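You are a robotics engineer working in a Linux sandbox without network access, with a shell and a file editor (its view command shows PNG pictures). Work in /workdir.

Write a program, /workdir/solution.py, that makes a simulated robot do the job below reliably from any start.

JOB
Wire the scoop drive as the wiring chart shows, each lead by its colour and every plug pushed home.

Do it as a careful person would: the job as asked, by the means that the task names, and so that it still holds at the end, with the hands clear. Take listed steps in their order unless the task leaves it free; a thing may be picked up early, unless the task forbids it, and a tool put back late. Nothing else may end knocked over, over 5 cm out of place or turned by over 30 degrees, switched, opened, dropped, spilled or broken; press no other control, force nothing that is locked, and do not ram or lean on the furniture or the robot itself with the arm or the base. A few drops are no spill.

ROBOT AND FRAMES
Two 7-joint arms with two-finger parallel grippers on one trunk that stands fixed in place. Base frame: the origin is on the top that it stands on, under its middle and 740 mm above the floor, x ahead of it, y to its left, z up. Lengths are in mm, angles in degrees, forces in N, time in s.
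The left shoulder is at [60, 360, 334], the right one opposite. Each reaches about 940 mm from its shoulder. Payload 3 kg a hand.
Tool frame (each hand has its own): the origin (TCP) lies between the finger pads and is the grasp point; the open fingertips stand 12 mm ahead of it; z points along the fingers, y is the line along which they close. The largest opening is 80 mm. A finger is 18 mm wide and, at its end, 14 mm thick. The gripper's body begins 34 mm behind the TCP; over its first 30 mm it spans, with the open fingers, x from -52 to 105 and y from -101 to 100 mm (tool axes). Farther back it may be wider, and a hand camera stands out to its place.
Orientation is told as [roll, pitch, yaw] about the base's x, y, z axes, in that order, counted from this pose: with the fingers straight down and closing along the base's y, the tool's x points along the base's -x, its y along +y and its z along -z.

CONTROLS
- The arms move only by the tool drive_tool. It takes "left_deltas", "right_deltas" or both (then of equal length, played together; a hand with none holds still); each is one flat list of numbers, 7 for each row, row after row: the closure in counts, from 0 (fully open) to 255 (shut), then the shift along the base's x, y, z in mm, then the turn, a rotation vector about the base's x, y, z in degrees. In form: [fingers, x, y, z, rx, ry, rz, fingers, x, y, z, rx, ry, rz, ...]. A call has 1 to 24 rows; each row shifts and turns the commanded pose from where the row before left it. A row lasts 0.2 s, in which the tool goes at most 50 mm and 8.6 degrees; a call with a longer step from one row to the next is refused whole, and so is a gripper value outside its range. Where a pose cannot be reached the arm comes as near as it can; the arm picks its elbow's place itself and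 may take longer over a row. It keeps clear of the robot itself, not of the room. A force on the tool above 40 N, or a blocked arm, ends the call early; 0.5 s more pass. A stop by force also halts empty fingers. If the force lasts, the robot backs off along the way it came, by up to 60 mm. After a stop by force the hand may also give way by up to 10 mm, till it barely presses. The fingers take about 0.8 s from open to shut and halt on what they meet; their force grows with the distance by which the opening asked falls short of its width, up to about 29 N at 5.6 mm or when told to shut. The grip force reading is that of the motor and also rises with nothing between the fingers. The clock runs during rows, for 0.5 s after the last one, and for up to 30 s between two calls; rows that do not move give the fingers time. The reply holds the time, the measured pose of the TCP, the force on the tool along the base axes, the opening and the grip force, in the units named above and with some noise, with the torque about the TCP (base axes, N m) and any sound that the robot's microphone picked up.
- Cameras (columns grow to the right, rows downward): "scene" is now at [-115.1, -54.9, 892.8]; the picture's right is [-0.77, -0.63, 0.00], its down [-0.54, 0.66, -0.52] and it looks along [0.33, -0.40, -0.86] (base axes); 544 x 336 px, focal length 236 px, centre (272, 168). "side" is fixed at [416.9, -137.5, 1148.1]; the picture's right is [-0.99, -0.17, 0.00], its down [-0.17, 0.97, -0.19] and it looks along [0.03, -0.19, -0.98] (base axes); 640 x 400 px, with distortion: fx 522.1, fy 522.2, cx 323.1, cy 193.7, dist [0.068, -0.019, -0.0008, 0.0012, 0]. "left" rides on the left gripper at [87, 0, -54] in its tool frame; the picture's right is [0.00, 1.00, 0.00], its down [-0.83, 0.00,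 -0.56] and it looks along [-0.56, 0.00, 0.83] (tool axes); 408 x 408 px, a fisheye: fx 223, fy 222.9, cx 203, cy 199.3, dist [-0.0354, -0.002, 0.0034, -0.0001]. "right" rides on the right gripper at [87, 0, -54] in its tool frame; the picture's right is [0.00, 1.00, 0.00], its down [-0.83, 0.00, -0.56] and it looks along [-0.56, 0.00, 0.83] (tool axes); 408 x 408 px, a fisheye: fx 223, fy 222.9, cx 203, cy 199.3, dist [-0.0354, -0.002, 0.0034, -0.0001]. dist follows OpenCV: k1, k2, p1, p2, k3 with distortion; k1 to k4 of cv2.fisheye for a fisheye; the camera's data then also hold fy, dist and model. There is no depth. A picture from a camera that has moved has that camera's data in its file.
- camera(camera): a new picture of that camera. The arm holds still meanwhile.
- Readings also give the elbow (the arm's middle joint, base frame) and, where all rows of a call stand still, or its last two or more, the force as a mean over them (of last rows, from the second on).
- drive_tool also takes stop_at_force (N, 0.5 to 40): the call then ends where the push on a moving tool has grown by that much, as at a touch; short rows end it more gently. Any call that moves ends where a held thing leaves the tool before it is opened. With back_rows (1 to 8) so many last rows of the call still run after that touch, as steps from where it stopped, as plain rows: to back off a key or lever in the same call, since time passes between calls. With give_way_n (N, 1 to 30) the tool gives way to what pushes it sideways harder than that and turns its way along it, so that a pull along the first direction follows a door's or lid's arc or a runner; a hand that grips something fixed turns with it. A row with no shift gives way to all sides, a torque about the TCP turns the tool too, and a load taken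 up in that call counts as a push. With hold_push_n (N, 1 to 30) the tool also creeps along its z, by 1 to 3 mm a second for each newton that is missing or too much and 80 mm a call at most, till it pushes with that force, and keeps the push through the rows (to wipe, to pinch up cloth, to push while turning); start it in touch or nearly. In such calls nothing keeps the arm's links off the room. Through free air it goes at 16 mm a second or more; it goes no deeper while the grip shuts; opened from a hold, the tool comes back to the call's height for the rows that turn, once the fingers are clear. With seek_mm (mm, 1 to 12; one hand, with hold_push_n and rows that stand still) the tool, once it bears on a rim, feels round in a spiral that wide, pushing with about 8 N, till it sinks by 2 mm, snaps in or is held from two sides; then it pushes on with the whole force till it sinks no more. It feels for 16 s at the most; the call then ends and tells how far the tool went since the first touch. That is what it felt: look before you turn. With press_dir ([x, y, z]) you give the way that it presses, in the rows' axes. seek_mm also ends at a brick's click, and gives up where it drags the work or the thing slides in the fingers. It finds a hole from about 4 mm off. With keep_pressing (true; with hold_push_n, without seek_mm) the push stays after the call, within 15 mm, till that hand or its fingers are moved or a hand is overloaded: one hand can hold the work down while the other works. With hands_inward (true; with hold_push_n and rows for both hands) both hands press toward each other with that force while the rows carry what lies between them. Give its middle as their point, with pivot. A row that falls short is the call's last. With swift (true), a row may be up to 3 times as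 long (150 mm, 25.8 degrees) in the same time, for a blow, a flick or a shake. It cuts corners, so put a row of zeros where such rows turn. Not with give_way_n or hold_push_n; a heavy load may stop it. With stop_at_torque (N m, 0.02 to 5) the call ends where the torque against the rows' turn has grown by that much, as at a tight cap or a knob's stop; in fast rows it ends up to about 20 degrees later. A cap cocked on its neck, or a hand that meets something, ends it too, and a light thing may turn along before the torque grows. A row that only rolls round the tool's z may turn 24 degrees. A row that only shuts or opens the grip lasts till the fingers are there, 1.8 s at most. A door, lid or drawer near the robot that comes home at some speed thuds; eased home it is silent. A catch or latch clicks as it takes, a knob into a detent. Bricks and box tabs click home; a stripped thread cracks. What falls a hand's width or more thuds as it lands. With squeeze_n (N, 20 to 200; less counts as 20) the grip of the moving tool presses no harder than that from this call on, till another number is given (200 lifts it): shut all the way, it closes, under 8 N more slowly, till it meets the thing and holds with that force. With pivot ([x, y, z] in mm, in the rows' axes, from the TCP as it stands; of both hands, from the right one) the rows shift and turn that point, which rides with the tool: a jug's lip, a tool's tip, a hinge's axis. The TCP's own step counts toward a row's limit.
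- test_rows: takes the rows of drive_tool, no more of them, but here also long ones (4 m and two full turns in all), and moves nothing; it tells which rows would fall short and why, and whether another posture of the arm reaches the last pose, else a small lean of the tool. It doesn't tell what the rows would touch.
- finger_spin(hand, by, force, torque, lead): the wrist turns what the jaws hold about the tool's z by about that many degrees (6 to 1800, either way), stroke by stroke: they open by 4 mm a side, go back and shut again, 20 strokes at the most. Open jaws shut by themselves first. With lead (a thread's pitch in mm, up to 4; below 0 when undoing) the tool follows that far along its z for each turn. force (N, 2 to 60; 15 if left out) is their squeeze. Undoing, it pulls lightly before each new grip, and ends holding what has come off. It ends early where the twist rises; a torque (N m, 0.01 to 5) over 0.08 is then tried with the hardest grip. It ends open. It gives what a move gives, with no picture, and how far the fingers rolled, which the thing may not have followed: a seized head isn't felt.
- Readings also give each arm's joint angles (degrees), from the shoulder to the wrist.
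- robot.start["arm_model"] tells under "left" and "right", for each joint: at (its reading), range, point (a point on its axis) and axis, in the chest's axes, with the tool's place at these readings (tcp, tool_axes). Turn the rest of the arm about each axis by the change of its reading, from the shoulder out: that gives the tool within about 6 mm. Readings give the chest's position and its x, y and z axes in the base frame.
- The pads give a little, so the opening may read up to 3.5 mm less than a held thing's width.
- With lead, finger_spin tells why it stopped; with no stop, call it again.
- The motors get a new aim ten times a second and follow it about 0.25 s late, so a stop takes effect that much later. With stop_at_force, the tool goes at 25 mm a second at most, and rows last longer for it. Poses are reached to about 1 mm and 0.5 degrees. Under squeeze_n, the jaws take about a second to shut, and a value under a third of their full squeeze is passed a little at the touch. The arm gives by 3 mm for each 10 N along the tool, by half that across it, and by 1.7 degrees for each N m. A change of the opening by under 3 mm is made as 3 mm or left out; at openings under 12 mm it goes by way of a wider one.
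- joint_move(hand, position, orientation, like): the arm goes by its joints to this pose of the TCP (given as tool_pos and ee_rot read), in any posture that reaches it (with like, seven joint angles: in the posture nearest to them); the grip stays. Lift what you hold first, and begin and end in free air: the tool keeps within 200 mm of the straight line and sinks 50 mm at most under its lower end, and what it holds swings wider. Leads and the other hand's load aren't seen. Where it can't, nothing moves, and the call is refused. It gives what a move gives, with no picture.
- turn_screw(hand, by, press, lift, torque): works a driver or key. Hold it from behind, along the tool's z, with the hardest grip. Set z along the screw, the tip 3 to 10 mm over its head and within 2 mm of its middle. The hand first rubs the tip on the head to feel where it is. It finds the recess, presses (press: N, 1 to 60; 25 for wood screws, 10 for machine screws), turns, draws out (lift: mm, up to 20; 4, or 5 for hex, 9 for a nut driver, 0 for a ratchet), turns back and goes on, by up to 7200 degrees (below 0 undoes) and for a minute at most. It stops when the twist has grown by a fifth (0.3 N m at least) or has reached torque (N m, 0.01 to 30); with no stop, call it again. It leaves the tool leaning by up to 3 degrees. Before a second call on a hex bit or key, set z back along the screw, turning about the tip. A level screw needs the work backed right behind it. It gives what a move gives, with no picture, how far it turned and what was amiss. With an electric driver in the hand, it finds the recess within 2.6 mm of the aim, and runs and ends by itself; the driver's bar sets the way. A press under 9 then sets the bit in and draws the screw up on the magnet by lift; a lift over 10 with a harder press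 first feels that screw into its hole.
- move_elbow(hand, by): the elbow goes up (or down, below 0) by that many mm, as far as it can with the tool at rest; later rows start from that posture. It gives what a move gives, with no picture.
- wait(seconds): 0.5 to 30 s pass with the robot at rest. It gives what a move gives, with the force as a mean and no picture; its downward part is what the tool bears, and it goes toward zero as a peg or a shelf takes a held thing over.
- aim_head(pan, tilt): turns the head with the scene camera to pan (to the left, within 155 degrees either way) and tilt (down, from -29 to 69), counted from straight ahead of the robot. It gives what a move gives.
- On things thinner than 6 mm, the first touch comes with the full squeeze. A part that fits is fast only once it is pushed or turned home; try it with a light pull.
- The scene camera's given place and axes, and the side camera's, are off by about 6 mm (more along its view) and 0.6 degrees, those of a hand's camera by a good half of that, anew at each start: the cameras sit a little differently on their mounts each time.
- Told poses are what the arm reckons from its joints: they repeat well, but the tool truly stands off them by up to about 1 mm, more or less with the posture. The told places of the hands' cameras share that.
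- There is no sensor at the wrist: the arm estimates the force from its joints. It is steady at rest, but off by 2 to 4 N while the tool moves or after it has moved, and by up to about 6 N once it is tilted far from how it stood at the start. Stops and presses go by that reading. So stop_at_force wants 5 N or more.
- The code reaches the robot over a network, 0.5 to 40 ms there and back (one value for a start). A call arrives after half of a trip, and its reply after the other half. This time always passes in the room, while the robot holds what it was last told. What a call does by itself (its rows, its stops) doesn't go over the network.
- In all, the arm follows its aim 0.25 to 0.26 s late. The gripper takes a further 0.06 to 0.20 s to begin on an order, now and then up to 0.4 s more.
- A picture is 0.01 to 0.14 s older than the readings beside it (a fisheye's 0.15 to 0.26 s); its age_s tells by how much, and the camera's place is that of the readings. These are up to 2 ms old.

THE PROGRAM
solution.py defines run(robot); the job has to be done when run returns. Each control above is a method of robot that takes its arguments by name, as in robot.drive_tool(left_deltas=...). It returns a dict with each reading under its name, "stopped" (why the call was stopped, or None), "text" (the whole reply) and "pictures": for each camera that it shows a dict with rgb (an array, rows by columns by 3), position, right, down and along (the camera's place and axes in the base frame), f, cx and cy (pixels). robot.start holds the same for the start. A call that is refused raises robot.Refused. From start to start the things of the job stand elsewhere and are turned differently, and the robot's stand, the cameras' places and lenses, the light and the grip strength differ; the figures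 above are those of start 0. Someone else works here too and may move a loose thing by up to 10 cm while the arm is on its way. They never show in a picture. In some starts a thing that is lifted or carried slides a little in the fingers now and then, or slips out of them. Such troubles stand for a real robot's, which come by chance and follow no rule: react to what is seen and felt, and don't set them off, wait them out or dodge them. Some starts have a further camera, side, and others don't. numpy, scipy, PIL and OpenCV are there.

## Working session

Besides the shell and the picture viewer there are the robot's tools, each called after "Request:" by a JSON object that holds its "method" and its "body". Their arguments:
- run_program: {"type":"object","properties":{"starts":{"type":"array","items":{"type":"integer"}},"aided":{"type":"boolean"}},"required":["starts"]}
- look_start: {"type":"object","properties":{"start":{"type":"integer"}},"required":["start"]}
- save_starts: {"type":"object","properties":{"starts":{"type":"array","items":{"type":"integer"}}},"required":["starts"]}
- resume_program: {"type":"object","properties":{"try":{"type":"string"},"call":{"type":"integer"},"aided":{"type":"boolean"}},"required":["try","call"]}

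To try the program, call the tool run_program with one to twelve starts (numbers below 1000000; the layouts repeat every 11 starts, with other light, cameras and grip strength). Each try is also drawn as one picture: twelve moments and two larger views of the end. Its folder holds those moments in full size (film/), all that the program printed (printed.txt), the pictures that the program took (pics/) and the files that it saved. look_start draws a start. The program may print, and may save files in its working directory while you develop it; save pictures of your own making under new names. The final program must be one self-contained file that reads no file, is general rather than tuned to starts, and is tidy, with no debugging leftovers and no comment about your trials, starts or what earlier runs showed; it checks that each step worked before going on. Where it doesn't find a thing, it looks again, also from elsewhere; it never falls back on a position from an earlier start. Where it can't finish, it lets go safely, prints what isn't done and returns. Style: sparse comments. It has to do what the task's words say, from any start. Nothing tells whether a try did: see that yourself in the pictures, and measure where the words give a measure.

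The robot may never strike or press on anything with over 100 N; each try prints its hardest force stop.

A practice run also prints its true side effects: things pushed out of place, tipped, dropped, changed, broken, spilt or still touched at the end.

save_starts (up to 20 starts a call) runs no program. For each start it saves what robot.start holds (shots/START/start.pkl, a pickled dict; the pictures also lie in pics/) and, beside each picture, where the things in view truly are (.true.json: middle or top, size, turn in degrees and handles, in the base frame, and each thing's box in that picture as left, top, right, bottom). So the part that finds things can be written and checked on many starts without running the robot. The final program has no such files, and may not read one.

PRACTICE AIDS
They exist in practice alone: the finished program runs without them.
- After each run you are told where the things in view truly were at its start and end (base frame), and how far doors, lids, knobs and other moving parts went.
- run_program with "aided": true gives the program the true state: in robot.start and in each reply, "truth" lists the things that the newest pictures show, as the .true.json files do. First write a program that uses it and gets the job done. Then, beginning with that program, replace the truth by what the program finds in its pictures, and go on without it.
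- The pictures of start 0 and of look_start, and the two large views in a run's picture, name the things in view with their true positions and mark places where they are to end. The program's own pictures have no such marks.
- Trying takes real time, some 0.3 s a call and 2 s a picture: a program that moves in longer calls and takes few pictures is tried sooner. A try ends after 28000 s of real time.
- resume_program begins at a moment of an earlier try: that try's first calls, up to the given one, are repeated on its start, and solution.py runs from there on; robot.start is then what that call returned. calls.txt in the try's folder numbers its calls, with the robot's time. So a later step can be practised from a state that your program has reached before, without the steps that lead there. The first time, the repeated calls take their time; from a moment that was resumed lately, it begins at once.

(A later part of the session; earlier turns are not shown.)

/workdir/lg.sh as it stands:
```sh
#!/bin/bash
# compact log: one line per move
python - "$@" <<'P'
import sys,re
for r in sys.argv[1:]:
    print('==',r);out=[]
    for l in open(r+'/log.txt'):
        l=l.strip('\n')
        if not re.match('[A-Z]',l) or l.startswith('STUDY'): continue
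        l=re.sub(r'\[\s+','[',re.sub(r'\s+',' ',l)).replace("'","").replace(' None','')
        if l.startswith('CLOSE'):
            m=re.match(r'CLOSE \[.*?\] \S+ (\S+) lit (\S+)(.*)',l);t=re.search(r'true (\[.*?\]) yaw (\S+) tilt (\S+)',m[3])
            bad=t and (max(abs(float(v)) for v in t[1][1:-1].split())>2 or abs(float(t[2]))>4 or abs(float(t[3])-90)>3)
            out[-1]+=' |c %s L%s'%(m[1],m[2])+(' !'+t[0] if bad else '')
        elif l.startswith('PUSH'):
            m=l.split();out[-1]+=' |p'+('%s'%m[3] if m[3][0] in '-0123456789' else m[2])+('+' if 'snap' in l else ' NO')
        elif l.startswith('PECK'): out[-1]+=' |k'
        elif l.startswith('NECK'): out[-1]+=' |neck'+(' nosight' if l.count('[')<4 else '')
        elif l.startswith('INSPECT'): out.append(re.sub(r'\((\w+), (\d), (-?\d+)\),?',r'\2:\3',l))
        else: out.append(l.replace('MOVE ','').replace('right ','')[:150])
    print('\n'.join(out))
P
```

Request:
{"method": "run_program", "body": {"starts": [100,101,102,103,104,105,106,107,108,109,110]}}

```text
start 100: the program ran to its end; ended at 709 s after 399 calls; force stops 1, the hardest at 40 N; side effects: none; picture: runs/029_start100/film.png
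truly, at the start (base frame, mm): red lead middle [356.0, -360.0, 3.0]; red plug middle [207.0, -410.0, 7.0], turned 109.0 degrees; red plug middle [505.0, -310.0, 7.0], turned -71.0 degrees; orange lead middle [451.0, -242.0, 3.0]; orange plug middle [297.0, -274.0, 7.0], turned 102.0 degrees; orange plug middle [604.0, -211.0, 7.0], turned -78.0 degrees; black lead middle [670.0, -196.0, 3.0]; black plug middle [488.0, -211.0, 6.0], turned 95.0 degrees; black plug middle [853.0, -180.0, 6.0], turned -85.0 degrees; green lead middle [726.0, -285.0, 3.0]; green plug middle [541.0, -259.0, 6.0], turned 82.0 degrees; green plug middle [910.0, -310.0, 6.0], turned -98.0 degrees; blue lead middle [603.0, -378.0, 3.0]; blue plug middle [375.0, -398.0, 7.0], turned 95.0 degrees; blue plug middle [830.0, -358.0, 7.0], turned -85.0 degrees; wiring chart middle [512.0, 37.0, 140.0], turned 1.0 degrees
truly, at the end (base frame, mm): red lead middle [258.0, -245.0, 22.0]; red plug middle [190.0, -164.0, 34.0], turned 0.0 degrees; red plug middle [302.0, -164.0, 33.0], turned 0.0 degrees; orange lead middle [406.0, -248.0, 27.0]; orange plug middle [368.0, -165.0, 35.0], turned 0.0 degrees; orange plug middle [465.0, -164.0, 34.0], turned 0.0 degrees; black lead middle [619.0, -249.0, 18.0]; black plug middle [515.0, -163.0, 34.0], turned 0.0 degrees; black plug middle [712.0, -163.0, 34.0], turned 0.0 degrees; green lead middle [666.0, -249.0, 21.0]; green plug middle [565.0, -164.0, 34.0], turned 0.0 degrees; green plug middle [778.0, -164.0, 34.0], turned 0.0 degrees; blue lead middle [757.0, -263.0, 17.0]; blue plug middle [615.0, -162.0, 34.0], turned 0.0 degrees; blue plug middle [890.0, -162.0, 34.0], turned 0.0 degrees; wiring chart middle [512.0, 37.0, 140.0], turned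 1.0 degrees
truly, parts that move: stapler arm turns from 0 (shut) to 9 (open) degrees: -0 at the start, -0 to -0 on the way, -0 at the end

start 101: the program ran to its end; ended at 745 s after 407 calls; force stops 0; side effects: none; picture: runs/029_start101/film.png
truly, at the start (base frame, mm): red lead middle [285.0, -449.0, 4.0]; red plug middle [129.0, -461.0, 7.0], turned 92.0 degrees; red plug middle [443.0, -456.0, 7.0], turned -94.0 degrees; orange lead middle [300.0, -263.0, 3.0]; orange plug middle [144.0, -273.0, 7.0], turned 94.0 degrees; orange plug middle [456.0, -250.0, 7.0], turned -85.0 degrees; black lead middle [672.0, -296.0, 7.0]; black plug middle [493.0, -269.0, 6.0], turned 72.0 degrees; black plug middle [849.0, -274.0, 7.0], turned -76.0 degrees; green lead middle [578.0, -329.0, 5.0]; green plug middle [395.0, -336.0, 6.0], turned 86.0 degrees; green plug middle [762.0, -310.0, 6.0], turned -87.0 degrees; blue lead middle [532.0, -448.0, 3.0]; blue plug middle [305.0, -464.0, 7.0], turned 93.0 degrees; blue plug middle [760.0, -438.0, 7.0], turned -86.0 degrees; wiring chart middle [490.0, -16.0, 140.0], turned 0.0 degrees
truly, at the end (base frame, mm): red lead middle [205.0, -297.0, 23.0]; red plug middle [141.0, -215.0, 34.0], turned 2.0 degrees; red plug middle [252.0, -214.0, 35.0], turned 0.0 degrees; orange lead middle [357.0, -297.0, 23.0]; orange plug middle [318.0, -214.0, 34.0], turned 0.0 degrees; orange plug middle [415.0, -214.0, 34.0], turned 0.0 degrees; black lead middle [570.0, -298.0, 18.0]; black plug middle [465.0, -213.0, 34.0], turned 0.0 degrees; black plug middle [662.0, -213.0, 34.0], turned 0.0 degrees; green lead middle [613.0, -298.0, 17.0]; green plug middle [515.0, -214.0, 34.0], turned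 0.0 degrees; green plug middle [728.0, -214.0, 34.0], turned 0.0 degrees; blue lead middle [708.0, -312.0, 16.0]; blue plug middle [565.0, -212.0, 34.0], turned 0.0 degrees; blue plug middle [840.0, -212.0, 34.0], turned 0.0 degrees; wiring chart middle [490.0, -16.0, 140.0], turned 0.0 degrees
truly, parts that move: stapler arm turns from 0 (shut) to 9 (open) degrees: -0 at the start, -0 to -0 on the way, -0 at the end

start 102: the program ran to its end; ended at 485 s after 279 calls; force stops 0; side effects: none; picture: runs/029_start102/film.png
truly, at the start (base frame, mm): red lead middle [149.0, -214.0, 5.0]; red plug middle [-9.0, -205.0, 7.0], turned 88.0 degrees; red plug middle [305.0, -214.0, 7.0], turned -92.0 degrees; orange lead middle [276.0, -245.0, 3.0]; orange plug middle [127.0, -197.0, 7.0], turned 72.0 degrees; orange plug middle [425.0, -294.0, 7.0], turned -108.0 degrees; black lead middle [739.0, -240.0, 3.0]; black plug middle [556.0, -257.0, 6.0], turned 92.0 degrees; black plug middle [918.0, -205.0, 6.0], turned -77.0 degrees; green lead middle [601.0, -279.0, 3.0]; green plug middle [420.0, -231.0, 6.0], turned 75.0 degrees; green plug middle [781.0, -328.0, 6.0], turned -105.0 degrees; blue lead middle [429.0, -367.0, 3.0]; blue plug middle [201.0, -371.0, 7.0], turned 91.0 degrees; blue plug middle [658.0, -362.0, 7.0], turned -89.0 degrees; wiring chart middle [518.0, 38.0, 140.0], turned 0.0 degrees
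truly, at the end (base frame, mm): red lead middle [206.0, -247.0, 27.0]; red plug middle [252.0, -164.0, 34.0], turned 0.0 degrees; orange lead middle [357.0, -248.0, 25.0]; orange plug middle [318.0, -164.0, 34.0], turned 0.0 degrees; orange plug middle [415.0, -164.0, 34.0], turned 0.0 degrees; black lead middle [569.0, -249.0, 18.0]; black plug middle [465.0, -163.0, 34.0], turned 0.0 degrees; black plug middle [662.0, -163.0, 34.0], turned 0.0 degrees; green lead middle [616.0, -249.0, 20.0]; green plug middle [515.0, -164.0, 34.0], turned 0.0 degrees; green plug middle [728.0, -164.0, 34.0], turned 0.0 degrees; blue lead middle [707.0, -263.0, 17.0]; blue plug middle [565.0, -162.0, 34.0], turned 0.0 degrees; blue plug middle [840.0, -162.0, 34.0], turned 0.0 degrees; wiring chart middle [518.0, 38.0, 140.0], turned 0.0 degrees; mailer leaflet middle [490.0, 236.0, 133.0], turned -180.0 degrees
truly, parts that move: stapler arm turns from 0 (shut) to 9 (open) degrees: -0 at the start, -0 to -0 on the way, -0 at the end

start 103: the program ran to its end; ended at 799 s after 432 calls; force stops 0; side effects: none; picture: runs/029_start103/film.png
truly, at the start (base frame, mm): red lead middle [155.0, -218.0, 3.0]; red plug middle [-1.0, -204.0, 7.0], turned 85.0 degrees; red plug middle [311.0, -232.0, 7.0], turned -95.0 degrees; orange lead middle [295.0, -206.0, 3.0]; orange plug middle [140.0, -182.0, 7.0], turned 81.0 degrees; orange plug middle [450.0, -229.0, 7.0], turned -99.0 degrees; black lead middle [706.0, -210.0, 3.0]; black plug middle [524.0, -214.0, 6.0], turned 91.0 degrees; black plug middle [889.0, -206.0, 6.0], turned -89.0 degrees; green lead middle [645.0, -357.0, 4.0]; green plug middle [463.0, -321.0, 6.0], turned 80.0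 degrees; green plug middle [825.0, -402.0, 6.0], turned -105.0 degrees; blue lead middle [444.0, -360.0, 3.0]; blue plug middle [219.0, -398.0, 7.0], turned 101.0 degrees; blue plug middle [663.0, -304.0, 7.0], turned -74.0 degrees; wiring chart middle [490.0, 34.0, 140.0], turned 0.0 degrees
truly, at the end (base frame, mm): red lead middle [206.0, -247.0, 26.0]; red plug middle [140.0, -164.0, 34.0], turned 0.0 degrees; red plug middle [252.0, -164.0, 34.0], turned 0.0 degrees; orange lead middle [357.0, -248.0, 25.0]; orange plug middle [318.0, -164.0, 34.0], turned 0.0 degrees; orange plug middle [415.0, -164.0, 35.0], turned 0.0 degrees; black lead middle [569.0, -249.0, 18.0]; black plug middle [465.0, -163.0, 34.0], turned 0.0 degrees; black plug middle [662.0, -163.0, 34.0], turned 0.0 degrees; green lead middle [616.0, -249.0, 21.0]; green plug middle [515.0, -164.0, 34.0], turned 0.0 degrees; green plug middle [728.0, -164.0, 34.0], turned 0.0 degrees; blue lead middle [707.0, -263.0, 17.0]; blue plug middle [565.0, -162.0, 34.0], turned 0.0 degrees; blue plug middle [840.0, -162.0, 34.0], turned 0.0 degrees; wiring chart middle [490.0, 34.0, 140.0], turned 0.0 degrees
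truly, parts that move: stapler arm turns from 0 (shut) to 9 (open) degrees: -0 at the start, -0 to -0 on the way, -0 at the end

start 104: the program ran to its end; ended at 540 s after 304 calls; force stops 0; side effects: none; picture: runs/029_start104/film.png
truly, at the start (base frame, mm): red lead middle [317.0, -265.0, 3.0]; red plug middle [166.0, -308.0, 7.0], turned 106.0 degrees; red plug middle [468.0, -223.0, 7.0], turned -74.0 degrees; orange lead middle [262.0, -187.0, 3.0]; orange plug middle [106.0, -193.0, 7.0], turned 92.0 degrees; orange plug middle [419.0, -181.0, 7.0], turned -88.0 degrees; black lead middle [627.0, -354.0, 3.0]; black plug middle [444.0, -347.0, 6.0], turned 88.0 degrees; black plug middle [810.0, -363.0, 6.0], turned -93.0 degrees; green lead middle [742.0, -323.0, 4.0]; green plug middle [563.0, -372.0, 6.0], turned 105.0 degrees; green plug middle [922.0, -275.0, 6.0], turned -75.0 degrees; blue lead middle [421.0, -386.0, 3.0]; blue plug middle [193.0, -393.0, 7.0], turned 92.0 degrees; blue plug middle [649.0, -379.0, 7.0], turned -88.0 degrees; wiring chart middle [490.0, 34.0, 140.0], turned 0.0 degrees
truly, at the end (base frame, mm): red lead middle [206.0, -247.0, 25.0]; red plug middle [252.0, -164.0, 34.0], turned 0.0 degrees; orange lead middle [359.0, -248.0, 23.0]; orange plug middle [318.0, -164.0, 34.0], turned 0.0 degrees; orange plug middle [415.0, -164.0, 34.0], turned 0.0 degrees; black lead middle [569.0, -249.0, 19.0]; black plug middle [465.0, -163.0, 34.0], turned 0.0 degrees; black plug middle [662.0, -163.0, 34.0], turned 0.0 degrees; green lead middle [615.0, -248.0, 20.0]; green plug middle [515.0, -164.0, 34.0], turned -1.0 degrees; green plug middle [728.0, -164.0, 34.0], turned 0.0 degrees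; blue lead middle [706.0, -263.0, 17.0]; blue plug middle [565.0, -162.0, 34.0], turned 0.0 degrees; blue plug middle [840.0, -162.0, 34.0], turned 0.0 degrees; wiring chart middle [490.0, 34.0, 140.0], turned 0.0 degrees; mailer leaflet middle [490.0, 236.0, 133.0], turned -180.0 degrees
truly, parts that move: stapler arm turns from 0 (shut) to 9 (open) degrees: -0 at the start, -0 to -0 on the way, -0 at the end

start 105: the program ran to its end; ended at 568 s after 319 calls; force stops 0; side effects: none; picture: runs/029_start105/film.png
truly, at the start (base frame, mm): red lead middle [337.0, -374.0, 3.0]; red plug middle [181.0, -389.0, 7.0], turned 96.0 degrees; red plug middle [493.0, -358.0, 7.0], turned -84.0 degrees; orange lead middle [297.0, -218.0, 3.0]; orange plug middle [145.0, -254.0, 7.0], turned 103.0 degrees; orange plug middle [450.0, -182.0, 7.0], turned -77.0 degrees; black lead middle [743.0, -238.0, 3.0]; black plug middle [562.0, -264.0, 6.0], turned 98.0 degrees; black plug middle [924.0, -213.0, 6.0], turned -82.0 degrees; green lead middle [678.0, -307.0, 3.0]; green plug middle [492.0, -307.0, 6.0], turned 90.0 degrees; green plug middle [865.0, -307.0, 6.0], turned -90.0 degrees; blue lead middle [538.0, -409.0, 3.0]; blue plug middle [310.0, -400.0, 7.0], turned 88.0 degrees; blue plug middle [766.0, -418.0, 7.0], turned -92.0 degrees; wiring chart middle [490.0, 34.0, 140.0], turned 0.0 degrees
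truly, at the end (base frame, mm): red lead middle [206.0, -247.0, 26.0]; red plug middle [140.0, -164.0, 34.0], turned 0.0 degrees; red plug middle [252.0, -164.0, 34.0], turned 0.0 degrees; orange lead middle [357.0, -248.0, 25.0]; orange plug middle [318.0, -164.0, 34.0], turned 0.0 degrees; orange plug middle [415.0, -164.0, 34.0], turned 0.0 degrees; black lead middle [569.0, -249.0, 17.0]; black plug middle [465.0, -163.0, 34.0], turned 0.0 degrees; black plug middle [662.0, -163.0, 34.0], turned 0.0 degrees; green lead middle [616.0, -249.0, 21.0]; green plug middle [515.0, -164.0, 34.0], turned 0.0 degrees; green plug middle [728.0, -164.0, 34.0], turned -1.0 degrees; blue lead middle [707.0, -263.0, 17.0]; blue plug middle [565.0, -162.0, 34.0], turned 0.0 degrees; blue plug middle [840.0, -162.0, 34.0], turned 0.0 degrees; wiring chart middle [490.0, 34.0, 140.0], turned 0.0 degrees
truly, parts that move: stapler arm turns from 0 (shut) to 9 (open) degrees: -0 at the start, -0 to -0 on the way, -0 at the end

start 106: the program ran to its end; ended at 530 s after 303 calls; force stops 0; side effects: none; picture: runs/029_start106/film.png
truly, at the start (base frame, mm): red lead middle [355.0, -390.0, 5.0]; red plug middle [199.0, -375.0, 7.0], turned 82.0 degrees; red plug middle [510.0, -418.0, 7.0], turned -98.0 degrees; orange lead middle [341.0, -207.0, 3.0]; orange plug middle [185.0, -192.0, 7.0], turned 85.0 degrees; orange plug middle [497.0, -222.0, 7.0], turned -95.0 degrees; black lead middle [624.0, -271.0, 3.0]; black plug middle [441.0, -259.0, 6.0], turned 86.0 degrees; black plug middle [806.0, -284.0, 6.0], turned -94.0 degrees; green lead middle [657.0, -191.0, 3.0]; green plug middle [471.0, -187.0, 6.0], turned 89.0 degrees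; green plug middle [844.0, -195.0, 6.0], turned -91.0 degrees; blue lead middle [494.0, -401.0, 3.0]; blue plug middle [266.0, -386.0, 7.0], turned 86.0 degrees; blue plug middle [722.0, -415.0, 7.0], turned -94.0 degrees; wiring chart middle [490.0, 34.0, 140.0], turned 0.0 degrees
truly, at the end (base frame, mm): red lead middle [209.0, -248.0, 28.0]; red plug middle [140.0, -165.0, 35.0], turned 0.0 degrees; red plug middle [252.0, -164.0, 34.0], turned 0.0 degrees; orange lead middle [357.0, -248.0, 26.0]; orange plug middle [318.0, -164.0, 35.0], turned -1.0 degrees; orange plug middle [415.0, -164.0, 34.0], turned 0.0 degrees; black lead middle [569.0, -249.0, 19.0]; black plug middle [465.0, -163.0, 34.0], turned 0.0 degrees; black plug middle [662.0, -163.0, 34.0], turned 0.0 degrees; green lead middle [616.0, -250.0, 22.0]; green plug middle [515.0, -164.0, 34.0], turned 0.0 degrees; green plug middle [728.0, -164.0, 34.0], turned 0.0 degrees; blue lead middle [707.0, -263.0, 18.0]; blue plug middle [565.0, -162.0, 34.0], turned 0.0 degrees; blue plug middle [840.0, -162.0, 34.0], turned 0.0 degrees; wiring chart middle [490.0, 34.0, 140.0], turned 0.0 degrees
truly, parts that move: stapler arm turns from 0 (shut) to 9 (open) degrees: -0 at the start, -0 to -0 on the way, -0 at the end

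start 107: the program ran to its end; ended at 486 s after 293 calls; force stops 0; side effects: none; picture: runs/029_start107/film.png
truly, at the start (base frame, mm): red lead middle [167.0, -197.0, 3.0]; red plug middle [9.0, -203.0, 7.0], turned 92.0 degrees; red plug middle [324.0, -197.0, 7.0], turned -93.0 degrees; orange lead middle [241.0, -249.0, 4.0]; orange plug middle [106.0, -181.0, 11.0], turned 52.0 degrees; orange plug middle [395.0, -260.0, 7.0], turned -81.0 degrees; black lead middle [702.0, -258.0, 3.0]; black plug middle [519.0, -259.0, 6.0], turned 90.0 degrees; black plug middle [885.0, -258.0, 6.0], turned -90.0 degrees; green lead middle [636.0, -361.0, 3.0]; green plug middle [452.0, -332.0, 6.0], turned 81.0 degrees; green plug middle [821.0, -389.0, 6.0], turned -99.0 degrees; blue lead middle [473.0, -371.0, 3.0]; blue plug middle [245.0, -355.0, 7.0], turned 86.0 degrees; blue plug middle [701.0, -387.0, 7.0], turned -94.0 degrees; wiring chart middle [490.0, 34.0, 140.0], turned 0.0 degrees
truly, at the end (base frame, mm): red lead middle [206.0, -246.0, 23.0]; red plug middle [140.0, -164.0, 33.0], turned 0.0 degrees; red plug middle [252.0, -164.0, 34.0], turned 0.0 degrees; orange lead middle [237.0, -230.0, 12.0]; orange plug middle [200.0, -154.0, 7.0], turned 158.0 degrees; orange plug middle [128.0, -300.0, 8.0], turned 93.0 degrees; black lead middle [568.0, -249.0, 19.0]; black plug middle [465.0, -163.0, 34.0], turned 0.0 degrees; black plug middle [662.0, -163.0, 34.0], turned 0.0 degrees; green lead middle [616.0, -249.0, 22.0]; green plug middle [515.0, -164.0, 34.0], turned 0.0 degrees; green plug middle [728.0, -164.0, 34.0], turned 0.0 degrees; blue lead middle [707.0, -263.0, 17.0]; blue plug middle [565.0, -162.0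, 34.0], turned 0.0 degrees; blue plug middle [840.0, -162.0, 34.0], turned 0.0 degrees; wiring chart middle [490.0, 34.0, 140.0], turned 0.0 degrees
truly, parts that move: stapler arm turns from 0 (shut) to 9 (open) degrees: -0 at the start, -0 to -0 on the way, -0 at the end
Not done: plugs that are not home: orange, orange

start 108: the program ran to its end; ended at 590 s after 318 calls; force stops 0; side effects: none; picture: runs/029_start108/film.png
truly, at the start (base frame, mm): red lead middle [184.0, -250.0, 3.0]; red plug middle [32.0, -212.0, 7.0], turned 76.0 degrees; red plug middle [336.0, -289.0, 7.0], turned -104.0 degrees; orange lead middle [277.0, -238.0, 3.0]; orange plug middle [122.0, -215.0, 7.0], turned 82.0 degrees; orange plug middle [432.0, -260.0, 7.0], turned -98.0 degrees; black lead middle [630.0, -272.0, 3.0]; black plug middle [451.0, -312.0, 6.0], turned 103.0 degrees; black plug middle [808.0, -231.0, 6.0], turned -77.0 degrees; green lead middle [743.0, -297.0, 3.0]; green plug middle [557.0, -305.0, 6.0], turned 92.0 degrees; green plug middle [930.0, -290.0, 6.0], turned -88.0 degrees; blue lead middle [564.0, -387.0, 3.0]; blue plug middle [336.0, -406.0, 7.0], turned 95.0 degrees; blue plug middle [792.0, -369.0, 7.0], turned -85.0 degrees; wiring chart middle [490.0, 34.0, 140.0], turned 0.0 degrees
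truly, at the end (base frame, mm): red lead middle [206.0, -247.0, 26.0]; red plug middle [140.0, -164.0, 34.0], turned 0.0 degrees; red plug middle [252.0, -164.0, 34.0], turned 0.0 degrees; orange lead middle [357.0, -248.0, 24.0]; orange plug middle [318.0, -164.0, 34.0], turned 0.0 degrees; orange plug middle [415.0, -164.0, 34.0], turned 0.0 degrees; black lead middle [569.0, -249.0, 18.0]; black plug middle [465.0, -163.0, 34.0], turned 0.0 degrees; black plug middle [662.0, -163.0, 34.0], turned 0.0 degrees; green lead middle [616.0, -249.0, 21.0]; green plug middle [515.0, -164.0, 34.0], turned 0.0 degrees; green plug middle [728.0, -164.0, 35.0], turned 0.0 degrees; blue lead middle [707.0, -263.0, 17.0]; blue plug middle [565.0, -162.0, 34.0], turned 0.0 degrees; blue plug middle [840.0, -162.0, 34.0], turned 0.0 degrees; wiring chart middle [490.0, 34.0, 140.0], turned 0.0 degrees
truly, parts that move: stapler arm turns from 0 (shut) to 9 (open) degrees: -0 at the start, -0 to -0 on the way, -0 at the end

start 109: the program ran to its end; ended at 510 s after 289 calls; force stops 0; side effects: none; picture: runs/029_start109/film.png
truly, at the start (base frame, mm): red lead middle [146.0, -203.0, 5.0]; red plug middle [-11.0, -181.0, 7.0], turned 85.0 degrees; red plug middle [301.0, -210.0, 7.0], turned -95.0 degrees; orange lead middle [282.0, -247.0, 3.0]; orange plug middle [135.0, -191.0, 7.0], turned 69.0 degrees; orange plug middle [429.0, -302.0, 7.0], turned -111.0 degrees; black lead middle [588.0, -251.0, 3.0]; black plug middle [405.0, -249.0, 6.0], turned 89.0 degrees; black plug middle [771.0, -253.0, 6.0], turned -91.0 degrees; green lead middle [723.0, -314.0, 3.0]; green plug middle [541.0, -354.0, 6.0], turned 103.0 degrees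; green plug middle [905.0, -273.0, 6.0], turned -77.0 degrees; blue lead middle [564.0, -390.0, 3.0]; blue plug middle [336.0, -368.0, 7.0], turned 84.0 degrees; blue plug middle [791.0, -413.0, 7.0], turned -96.0 degrees; wiring chart middle [495.0, 35.0, 140.0], turned 1.0 degrees
truly, at the end (base frame, mm): red lead middle [205.0, -247.0, 26.0]; red plug middle [140.0, -164.0, 34.0], turned 0.0 degrees; red plug middle [252.0, -164.0, 34.0], turned 0.0 degrees; orange lead middle [372.0, -247.0, 36.0]; orange plug middle [318.0, -164.0, 35.0], turned 0.0 degrees; orange plug middle [416.0, -164.0, 34.0], turned 2.0 degrees; black lead middle [569.0, -249.0, 18.0]; black plug middle [465.0, -163.0, 34.0], turned 0.0 degrees; black plug middle [662.0, -163.0, 34.0], turned 0.0 degrees; green lead middle [616.0, -249.0, 21.0]; green plug middle [515.0, -164.0, 34.0], turned 1.0 degrees; green plug middle [728.0, -164.0, 34.0], turned 0.0 degrees; blue lead middle [707.0, -263.0, 17.0]; blue plug middle [565.0, -162.0, 34.0], turned 0.0 degrees; blue plug middle [840.0, -162.0, 34.0], turned 0.0 degrees; wiring chart middle [495.0, 35.0, 140.0], turned 1.0 degrees
truly, parts that move: stapler arm turns from 0 (shut) to 9 (open) degrees: -0 at the start, -0 to -0 on the way, -0 at the end

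start 110: the program ran to its end; ended at 514 s after 290 calls; force stops 0; side effects: none; picture: runs/029_start110/film.png
truly, at the start (base frame, mm): red lead middle [143.0, -237.0, 4.0]; red plug middle [-13.0, -255.0, 7.0], turned 99.0 degrees; red plug middle [297.0, -208.0, 7.0], turned -81.0 degrees; orange lead middle [240.0, -240.0, 3.0]; orange plug middle [85.0, -225.0, 7.0], turned 84.0 degrees; orange plug middle [397.0, -256.0, 7.0], turned -96.0 degrees; black lead middle [650.0, -241.0, 3.0]; black plug middle [472.0, -196.0, 6.0], turned 76.0 degrees; black plug middle [827.0, -286.0, 6.0], turned -104.0 degrees; green lead middle [729.0, -311.0, 3.0]; green plug middle [543.0, -320.0, 6.0], turned 93.0 degrees; green plug middle [916.0, -301.0, 6.0], turned -87.0 degrees; blue lead middle [459.0, -407.0, 3.0]; blue plug middle [231.0, -396.0, 7.0], turned 87.0 degrees; blue plug middle [687.0, -418.0, 7.0], turned -93.0 degrees; wiring chart middle [496.0, 33.0, 140.0], turned 0.0 degrees
truly, at the end (base frame, mm): red lead middle [204.0, -247.0, 27.0]; red plug middle [252.0, -164.0, 34.0], turned 0.0 degrees; orange lead middle [357.0, -248.0, 25.0]; orange plug middle [318.0, -164.0, 34.0], turned 0.0 degrees; orange plug middle [415.0, -164.0, 34.0], turned 0.0 degrees; black lead middle [569.0, -249.0, 18.0]; black plug middle [465.0, -163.0, 34.0], turned 0.0 degrees; black plug middle [662.0, -163.0, 34.0], turned 0.0 degrees; green lead middle [616.0, -249.0, 21.0]; green plug middle [515.0, -164.0, 34.0], turned 0.0 degrees; green plug middle [728.0, -164.0, 34.0], turned 0.0 degrees; blue lead middle [707.0, -263.0, 18.0]; blue plug middle [565.0, -162.0, 34.0], turned 0.0 degrees; blue plug middle [840.0,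 -162.0, 34.0], turned 0.0 degrees; wiring chart middle [496.0, 33.0, 140.0], turned 0.0 degrees; mailer leaflet middle [490.0, 236.0, 133.0], turned -180.0 degrees
truly, parts that move: stapler arm turns from 0 (shut) to 9 (open) degrees: -0 at the start, -0 to -0 on the way, -0 at the end
```

```bash
cd /workdir && ./lg.sh runs/029_start107 runs/029_start100 runs/029_start101 runs/029_start103
```

```text
== runs/029_start107
rake red (324,46,-2) s252 via (323,144,0) v-43
relocate red (298,139,-38) rightR s252 via (767,204,345) v-27 |c 0.47 L11.6
insert red (471,132,166) leftR s141 via (471,132,166) v23 -> (366,143,5) |c 0.63 L19.9 |p1.1+
insert red (350,154,17) leftR s252 via (350,154,17) v19 |c 0.67 L9.2 |p1.2+
insert black (520,109,-179) s466 via (371,240,181) v22 -> (708,138,9) |c 0.85 L1.5 |p-0.0+
insert black (734,137,21) s662 via (734,137,21) v29 |c 0.90 L1.1 |p0.4+
insert green (753,225,-12) s728 via (732,120,7) v22 -> (445,160,172) |c 0.73 L5.2 |p-0.6+
insert green (439,177,-178) s516 via (439,177,182) v27 |c 0.72 L3.9 |p-0.6+
insert blue (699,237,-1) s840 via (699,237,-1) v29 -> (476,189,170) |c 0.77 L2.7
SETBACK the plug slipped out [695.8 -388.6 75.1] 0.0 [6. 34. -8. 116. 13. 18. -11.]
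rake blue (705,239,-2) s840 via (704,216,0) v11
insert blue (704,211,7) s840 via (704,211,7) v49 -> (476,185,170) |c 0.77 L2.1 |p-1.3+
insert blue (496,235,-172) s565 via (496,235,188) v29 |c 0.72 L1.3 |p0.0+
INSPECT False [1:1 1:0 0:-100 0:-100 1:0 1:0 1:0 1:0 1:1 1:0]
INSPECT False [1:2 1:0 0:-100 0:-100 1:0 1:0 1:1 1:0 1:1 1:0]
END [orange, orange] t=486 
== runs/029_start100
relocate red (504,160,20) s302 via (780,168,7) v-28 |c 0.67 L0.9
rake red (472,208,-171) s190 via (473,132,0) v2
relocate red (473,130,168) s190 via (336,156,179) v-4 |c 0.62 L1.2
insert red (335,156,-178) leftR s190 via (300,120,173) v51 -> (417,139,6) |c 0.73 L5.1 |p-2.1+ |p-2.9 NO
rake red (413,162,4) s302 via (413,132,0) v-6
insert red (417,120,10) s302 via (417,120,10) v-5 |c 0.45 L32.0
SETBACK the arm fell short [213.8 -258.3 105.8] 12.2 [14. -6. -15. 174. -134. -14. 51.]
insert red (409,165,2) s302 via (409,165,2) v34 |c 0.64 L12.6 |p3.5+
rake orange (605,61,12) s465 via (605,132,0) v-35
relocate green (540,133,169) s565 via (408,192,185) v-6 |c 0.40 L24.1
SETBACK the fingers did not close on the plug [542.6 -283.9 19.8] 18.0 [25. 31. -15. 129. 22. 34. -176.]
rake black (496,85,153) s515 via (497,168,0) v-53
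insert orange (309,125,159) s368 via (309,125,159) v26 -> (594,139,7) |c 0.52 L3.7
SETBACK something is in the fingers way [315.9 -276.1 34.5] 21.1 [37. 9. -13. 168. 41. 16. -176.]
relocate orange (607,139,33) s465 via (732,180,-8) v1 |c 0.66 L7.7
insert orange (422,167,-179) s368 via (384,120,170) v32 -> (592,159,0) |c 0.59 L16.7 |p-1.2+
insert orange (577,199,-7) s465 via (577,199,-7) v7 |c 0.76 L17.4 |p0.1+
rake black (833,41,30) s713 via (833,120,0) v-3
insert black (848,114,1) s713 via (792,120,6) v44 -> (494,153,179) |c 0.89 L0.5 |p1.7+
insert black (437,163,176) s515 via (437,163,176) v27 |c 0.73 L3.7 |p-0.2+
insert green (539,182,-176) s565 via (539,182,183) v25 -> (849,159,8) |c 0.54 L9.8 |p0.7+
insert green (847,175,0) s779 via (847,175,0) v29 |c 0.72 L2.9
SETBACK something is in the fingers way [840.8 -326.3 24.3] 25.2 [8. 62. -8. 71. 10. 36. -2.]
insert green (847,175,0) s779 via (847,175,0) v-1 |c 0.70 L2.1 |p2.3+
insert blue (817,210,0) s891 via (720,168,0) v22 -> (522,151,162) |c 0.73 L0.6 |p7.5 NO |neck nosight |k |p2.8+
insert blue (538,192,177) s615 via (538,192,177) v29 |c 0.65 L1.1 |p0.2+
INSPECT False [1:0 1:2 1:0 1:0 1:-1 1:-1 1:0 1:0 1:-1 1:0]
END [] t=709 stops so far: 1, the hardest at 40 N
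== runs/029_start101
relocate red (444,258,-5) s250 via (876,180,8) v-49 |c 0.71 L5.6
relocate red (567,210,-175) s137 via (312,144,174) v-11 |c 0.68 L0.7
insert red (311,146,176) leftR s137 via (312,120,171) v38 -> (364,140,6) |c 0.77 L2.9
ANGLES [20, 0] |p7.5 NO |p7.5 NO
SETBACK the plug did not click home [144. -229.3 47.1] 12.2 [32. 54. 49. 108. -29. 46. 2.]
SETBACK in let_go the arm fell short
relocate red (394,237,-24) s250 via (648,204,-14) v-10 |c 0.73 L7.8
insert red (350,120,160) leftR s137 via (312,144,160) v42 -> (362,155,1) |c 0.72 L8.0
ANGLES [20, 0] |p2.7+
rake red (349,204,-4) s250 via (349,180,0) v11
rake red (353,177,9) s250 via (353,156,0) v3
insert red (357,153,16) leftR s250 via (357,153,16) v22 |c 0.66 L20.4 |p4.4+
rake black (848,75,11) s661 via (848,120,0) v-66
insert blue (758,240,3) s840 via (768,120,18) v24 -> (483,218,177) |c 0.78 L2.4 |p3.4+
insert blue (495,238,-172) s564 via (495,238,188) v29 |c 0.72 L1.7 |p1.6+
insert black (853,121,-8) s661 via (696,180,-8) v-35 -> (436,50,143) |c 0.90 L0.9 |p6.4 NO |p5.5 NO |p1.8+
rake black (441,70,144) s464 via (441,120,0) v4
relocate black (425,120,163) rightC s464 via (408,180,181) v-28
insert black (405,180,180) s464 via (405,180,180) v49 |c 0.87 L1.4 |p1.5+
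insert green (763,116,11) s728 via (756,120,11) v25 -> (442,138,166) |c 0.76 L3.5 |p3.3+ |p2.8 NO
insert green (419,141,180) s514 via (419,141,180) v27 |c 0.66 L3.9 |p1.6+
relocate orange (502,103,4) rightC s414 via (684,192,-10) v-24
insert orange (371,149,170) s316 via (371,149,170) v40 -> (538,169,-3) |c 0.65 L0.5 |p3.2+
insert orange (510,228,-24) s414 via (510,228,-24) v30 |c 0.74 L0.6 |p3.4+
INSPECT False [1:1 1:-1 1:2 1:0 1:0 1:0 1:-1 1:0 1:-1 1:1]
END [] t=745 
== runs/029_start103
relocate green (463,171,170) s515 via (360,120,164) v-1 |c 0.64 L4.1
rake red (310,83,-4) s252 via (310,120,0) v-26
relocate red (301,122,-20) rightR s252 via (624,240,340) v-17 |c 0.58 L1.5
insert red (331,139,161) leftR s141 via (300,156,161) v43 -> (362,173,-4) |c 0.70 L6.3
SETBACK something is in the fingers way [331.9 -288.3 27.1] 20.5 [61. 54. 7. 81. 1. 51. 46.]
relocate red (626,240,-17) s252 via (708,156,-2) v1 |c 0.67 L2.0
insert red (396,153,-179) leftR s141 via (300,204,181) v64 -> (365,155,1) |c 0.72 L4.7 |p0.9+
insert red (393,125,-1) leftR s252 via (393,125,-1) v-6 |c 0.57 L26.0 |p8.9 NO |p7.7 NO
SETBACK the plug did not click home [251.8 -178.7 51.1] 12.4 [51. 34. 19. 119. -20. 34. -9.]
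insert red (337,193,-3) leftR s252 via (337,193,-3) v36 |c 0.65 L4.5 |p-0.4+
relocate blue (552,115,90) s840 via (840,144,9) v-9 |c 0.68 L0.9
rake orange (451,80,-6) s415 via (451,132,0) v-23
relocate orange (432,134,-32) s415 via (876,204,-12) v-0 |c 0.71 L0.6
insert orange (568,133,162) s318 via (360,204,162) v41 -> (539,175,-5) |c 0.65 L1.1 |p1.3+
rake orange (541,197,-10) s415 via (542,228,0) v0
insert orange (519,231,-33) s415 via (519,231,-33) v15 |c 0.74 L18.7 |p-1.6+
rake black (524,66,-178) s465 via (524,180,0) v-26
relocate black (558,173,-136) rightR s465 via (552,144,194) v-4 |c 0.77 L2.1
insert black (552,145,-164) s465 via (372,204,196) v13 -> (709,106,19) |c 0.83 L1.3 |p0.4+
rake black (730,100,32) s662 via (731,120,0) v12
insert black (731,118,21) s662 via (731,118,21) v40 |c 0.86 L0.9 |p0.2+
insert green (695,239,14) s728 via (636,120,35) v-7 -> (474,250,-164) |c 0.68 L5.5 |p1.7+
insert green (438,167,179) s515 via (438,167,179) v26 |c 0.68 L4.5 |p0.6+
insert blue (832,147,18) s840 via (840,120,18) v31 -> (481,204,174) |c 0.72 L7.4 |p-0.9+
insert blue (490,221,-174) s565 via (490,221,186) v25 |c 0.66 L5.3 |p-0.5+
INSPECT False [1:0 1:0 1:2 1:0 1:0 1:0 1:0 1:1 1:0 1:1]
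END [] t=799 
```

View /workdir/runs/029_start107/film.png

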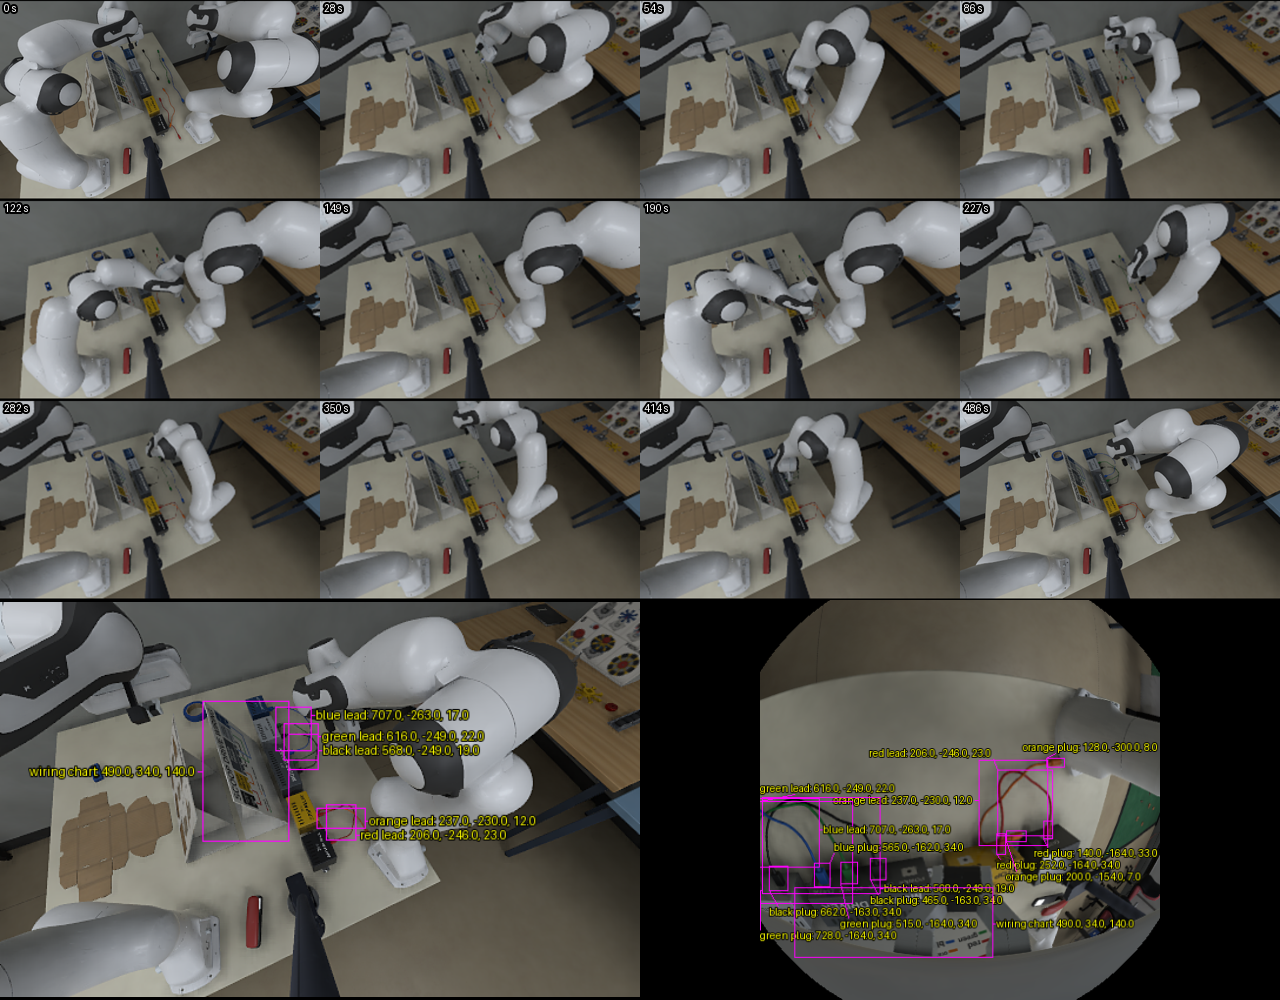

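```bash
cd /workdir && cat pp.py | head -40; python pp.py runs/029_start107 0 1 2 3 4 && echo ok
```

```text
# plan pictures of a run: python pp.py run first last [step]
from dev import *
import sys,re
r=sys.argv[1];V,m=loadnew(r)
log=open(r+'/log.txt').read().split('\n')
y=float(re.search(r'Row\(y=(?:np.float64\()?(-[\d.]+)',' '.join(log))[1])
sets=[];looks=[]
for l in log:
    if l.startswith('look'): looks.append(int(l.split()[1]))
    if l.startswith('MOVE'): sets.append((looks[-2:],l[5:60]))
ims=[]
for k in map(int,sys.argv[2:]):
    S=[V[i] for i in sets[k][0]]
    for v in S: v.mount=v.m0
    row=Row(y,90.,298.)
    xs,g=np.arange(230,960,1.),np.arange(-10,310,1.)
    pts=row.point(xs[None],g[:,None],5.)
    a=[sample(bgr(v),v.project(pts)) for v in S]
    im=np.where((xs>585)[None,:,None],a[0],a[1]).copy()
    cv2.putText(im,'%d %s'%(k,sets[k][1]),(3,312),0,.45,(0,0,255),1)
    ims.append(im)
if len(ims)%2: ims.append(0*im)
cv2.imwrite('v/pp.png',np.vstack([np.hstack(ims[i:i+2]) for i in range(0,len(ims),2)]))
ok
```

```bash
cd /workdir && sed -i 's/np.arange(230,960,1.)/np.arange(60,790,1.) if __import__("os").environ.get("W") else np.arange(230,960,1.)/' pp.py && sed -i 's/xs,g=np.arange(60,790,1.) if __import__("os").environ.get("W") else np.arange(230,960,1.),/xs,g=(np.arange(60,790,1.) if __import__("os").environ.get("W") else np.arange(230,960,1.)),/' pp.py && W=1 python pp.py runs/029_start107 0 1 2 3 4 5; grep -n "^   orange\|^   red\|MOVE" runs/029_start107/log.txt | head -30
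```

```text
34:   red [('rak', 324.0, -43)]
35:   orange [('rel', 396.0, -3), ('rel', 396.0, -95), ('rel', 396.0, -38), ('rak', 396.0, -20)]
39:MOVE rake red (324,46,-2) None s252 via (323,144,0) v-43 None
51:   red [('rel', 298.0, -27), ('rel', 298.0, -67), ('rak', 298.0, -44)]
52:   orange [('rel', 382.0, -2), ('rel', 382.0, -95), ('rel', 382.0, -37), ('rak', 382.0, -21)]
56:MOVE relocate red (298,139,-38) rightR s252 via (767,204,345) v-27 None
72:   red [('ins', 471.0, 23), ('rel', 471.0, -56), ('rel', 471.0, -58), ('rel', 471.0, -64), ('rel', 471.0, -81), ('rel', 471.0, -82), ('rel', 471.0, -84), ('rak', 471.0, -138), ('rel', 774.0, -21), ('rel', 774.0, -23), ('rel', 774.0, -29), ('rel', 774.0, -49), ('rel', 774.0, -51), ('rak', 774.0, -40)]
73:   orange [('rak', 308.0, -13), ('rel', 475.0, -14), ('rel', 475.0, -43), ('rel', 475.0, -22), ('rel', 475.0, -199), ('rel', 475.0, -212), ('rak', 475.0, -35)]
77:MOVE insert red (471,132,166) leftR s141 via (471,132,166) v23 -> (366,143,5)
114:   red [('ins', 350.0, 19), ('rel', 350.0, -44), ('rel', 350.0, -67), ('rak', 350.0, 8)]
115:   orange []
119:MOVE insert red (350,154,17) leftR s252 via (350,154,17) v19 None
149:   orange []
153:MOVE insert black (520,109,-179) right s466 via (371,240,181) v22 -> (708,138,9)
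175:   orange []
179:MOVE insert black (734,137,21) right s662 via (734,137,21) v29 None
201:   orange []
204:MOVE insert green (753,225,-12) right s728 via (732,120,7) v22 -> (445,160,172)
226:   orange []
229:MOVE insert green (439,177,-178) right s516 via (439,177,182) v27 None
252:   orange []
254:MOVE insert blue (699,237,-1) right s840 via (699,237,-1) v29 -> (476,189,170)
269:   orange []
271:MOVE rake blue (705,239,-2) None s840 via (704,216,0) v11 None
282:   orange []
284:MOVE insert blue (704,211,7) right s840 via (704,211,7) v49 -> (476,185,170)
306:   orange []
308:MOVE insert blue (496,235,-172) right s565 via (496,235,188) v29 None
331:   orange []
359:   orange []
```

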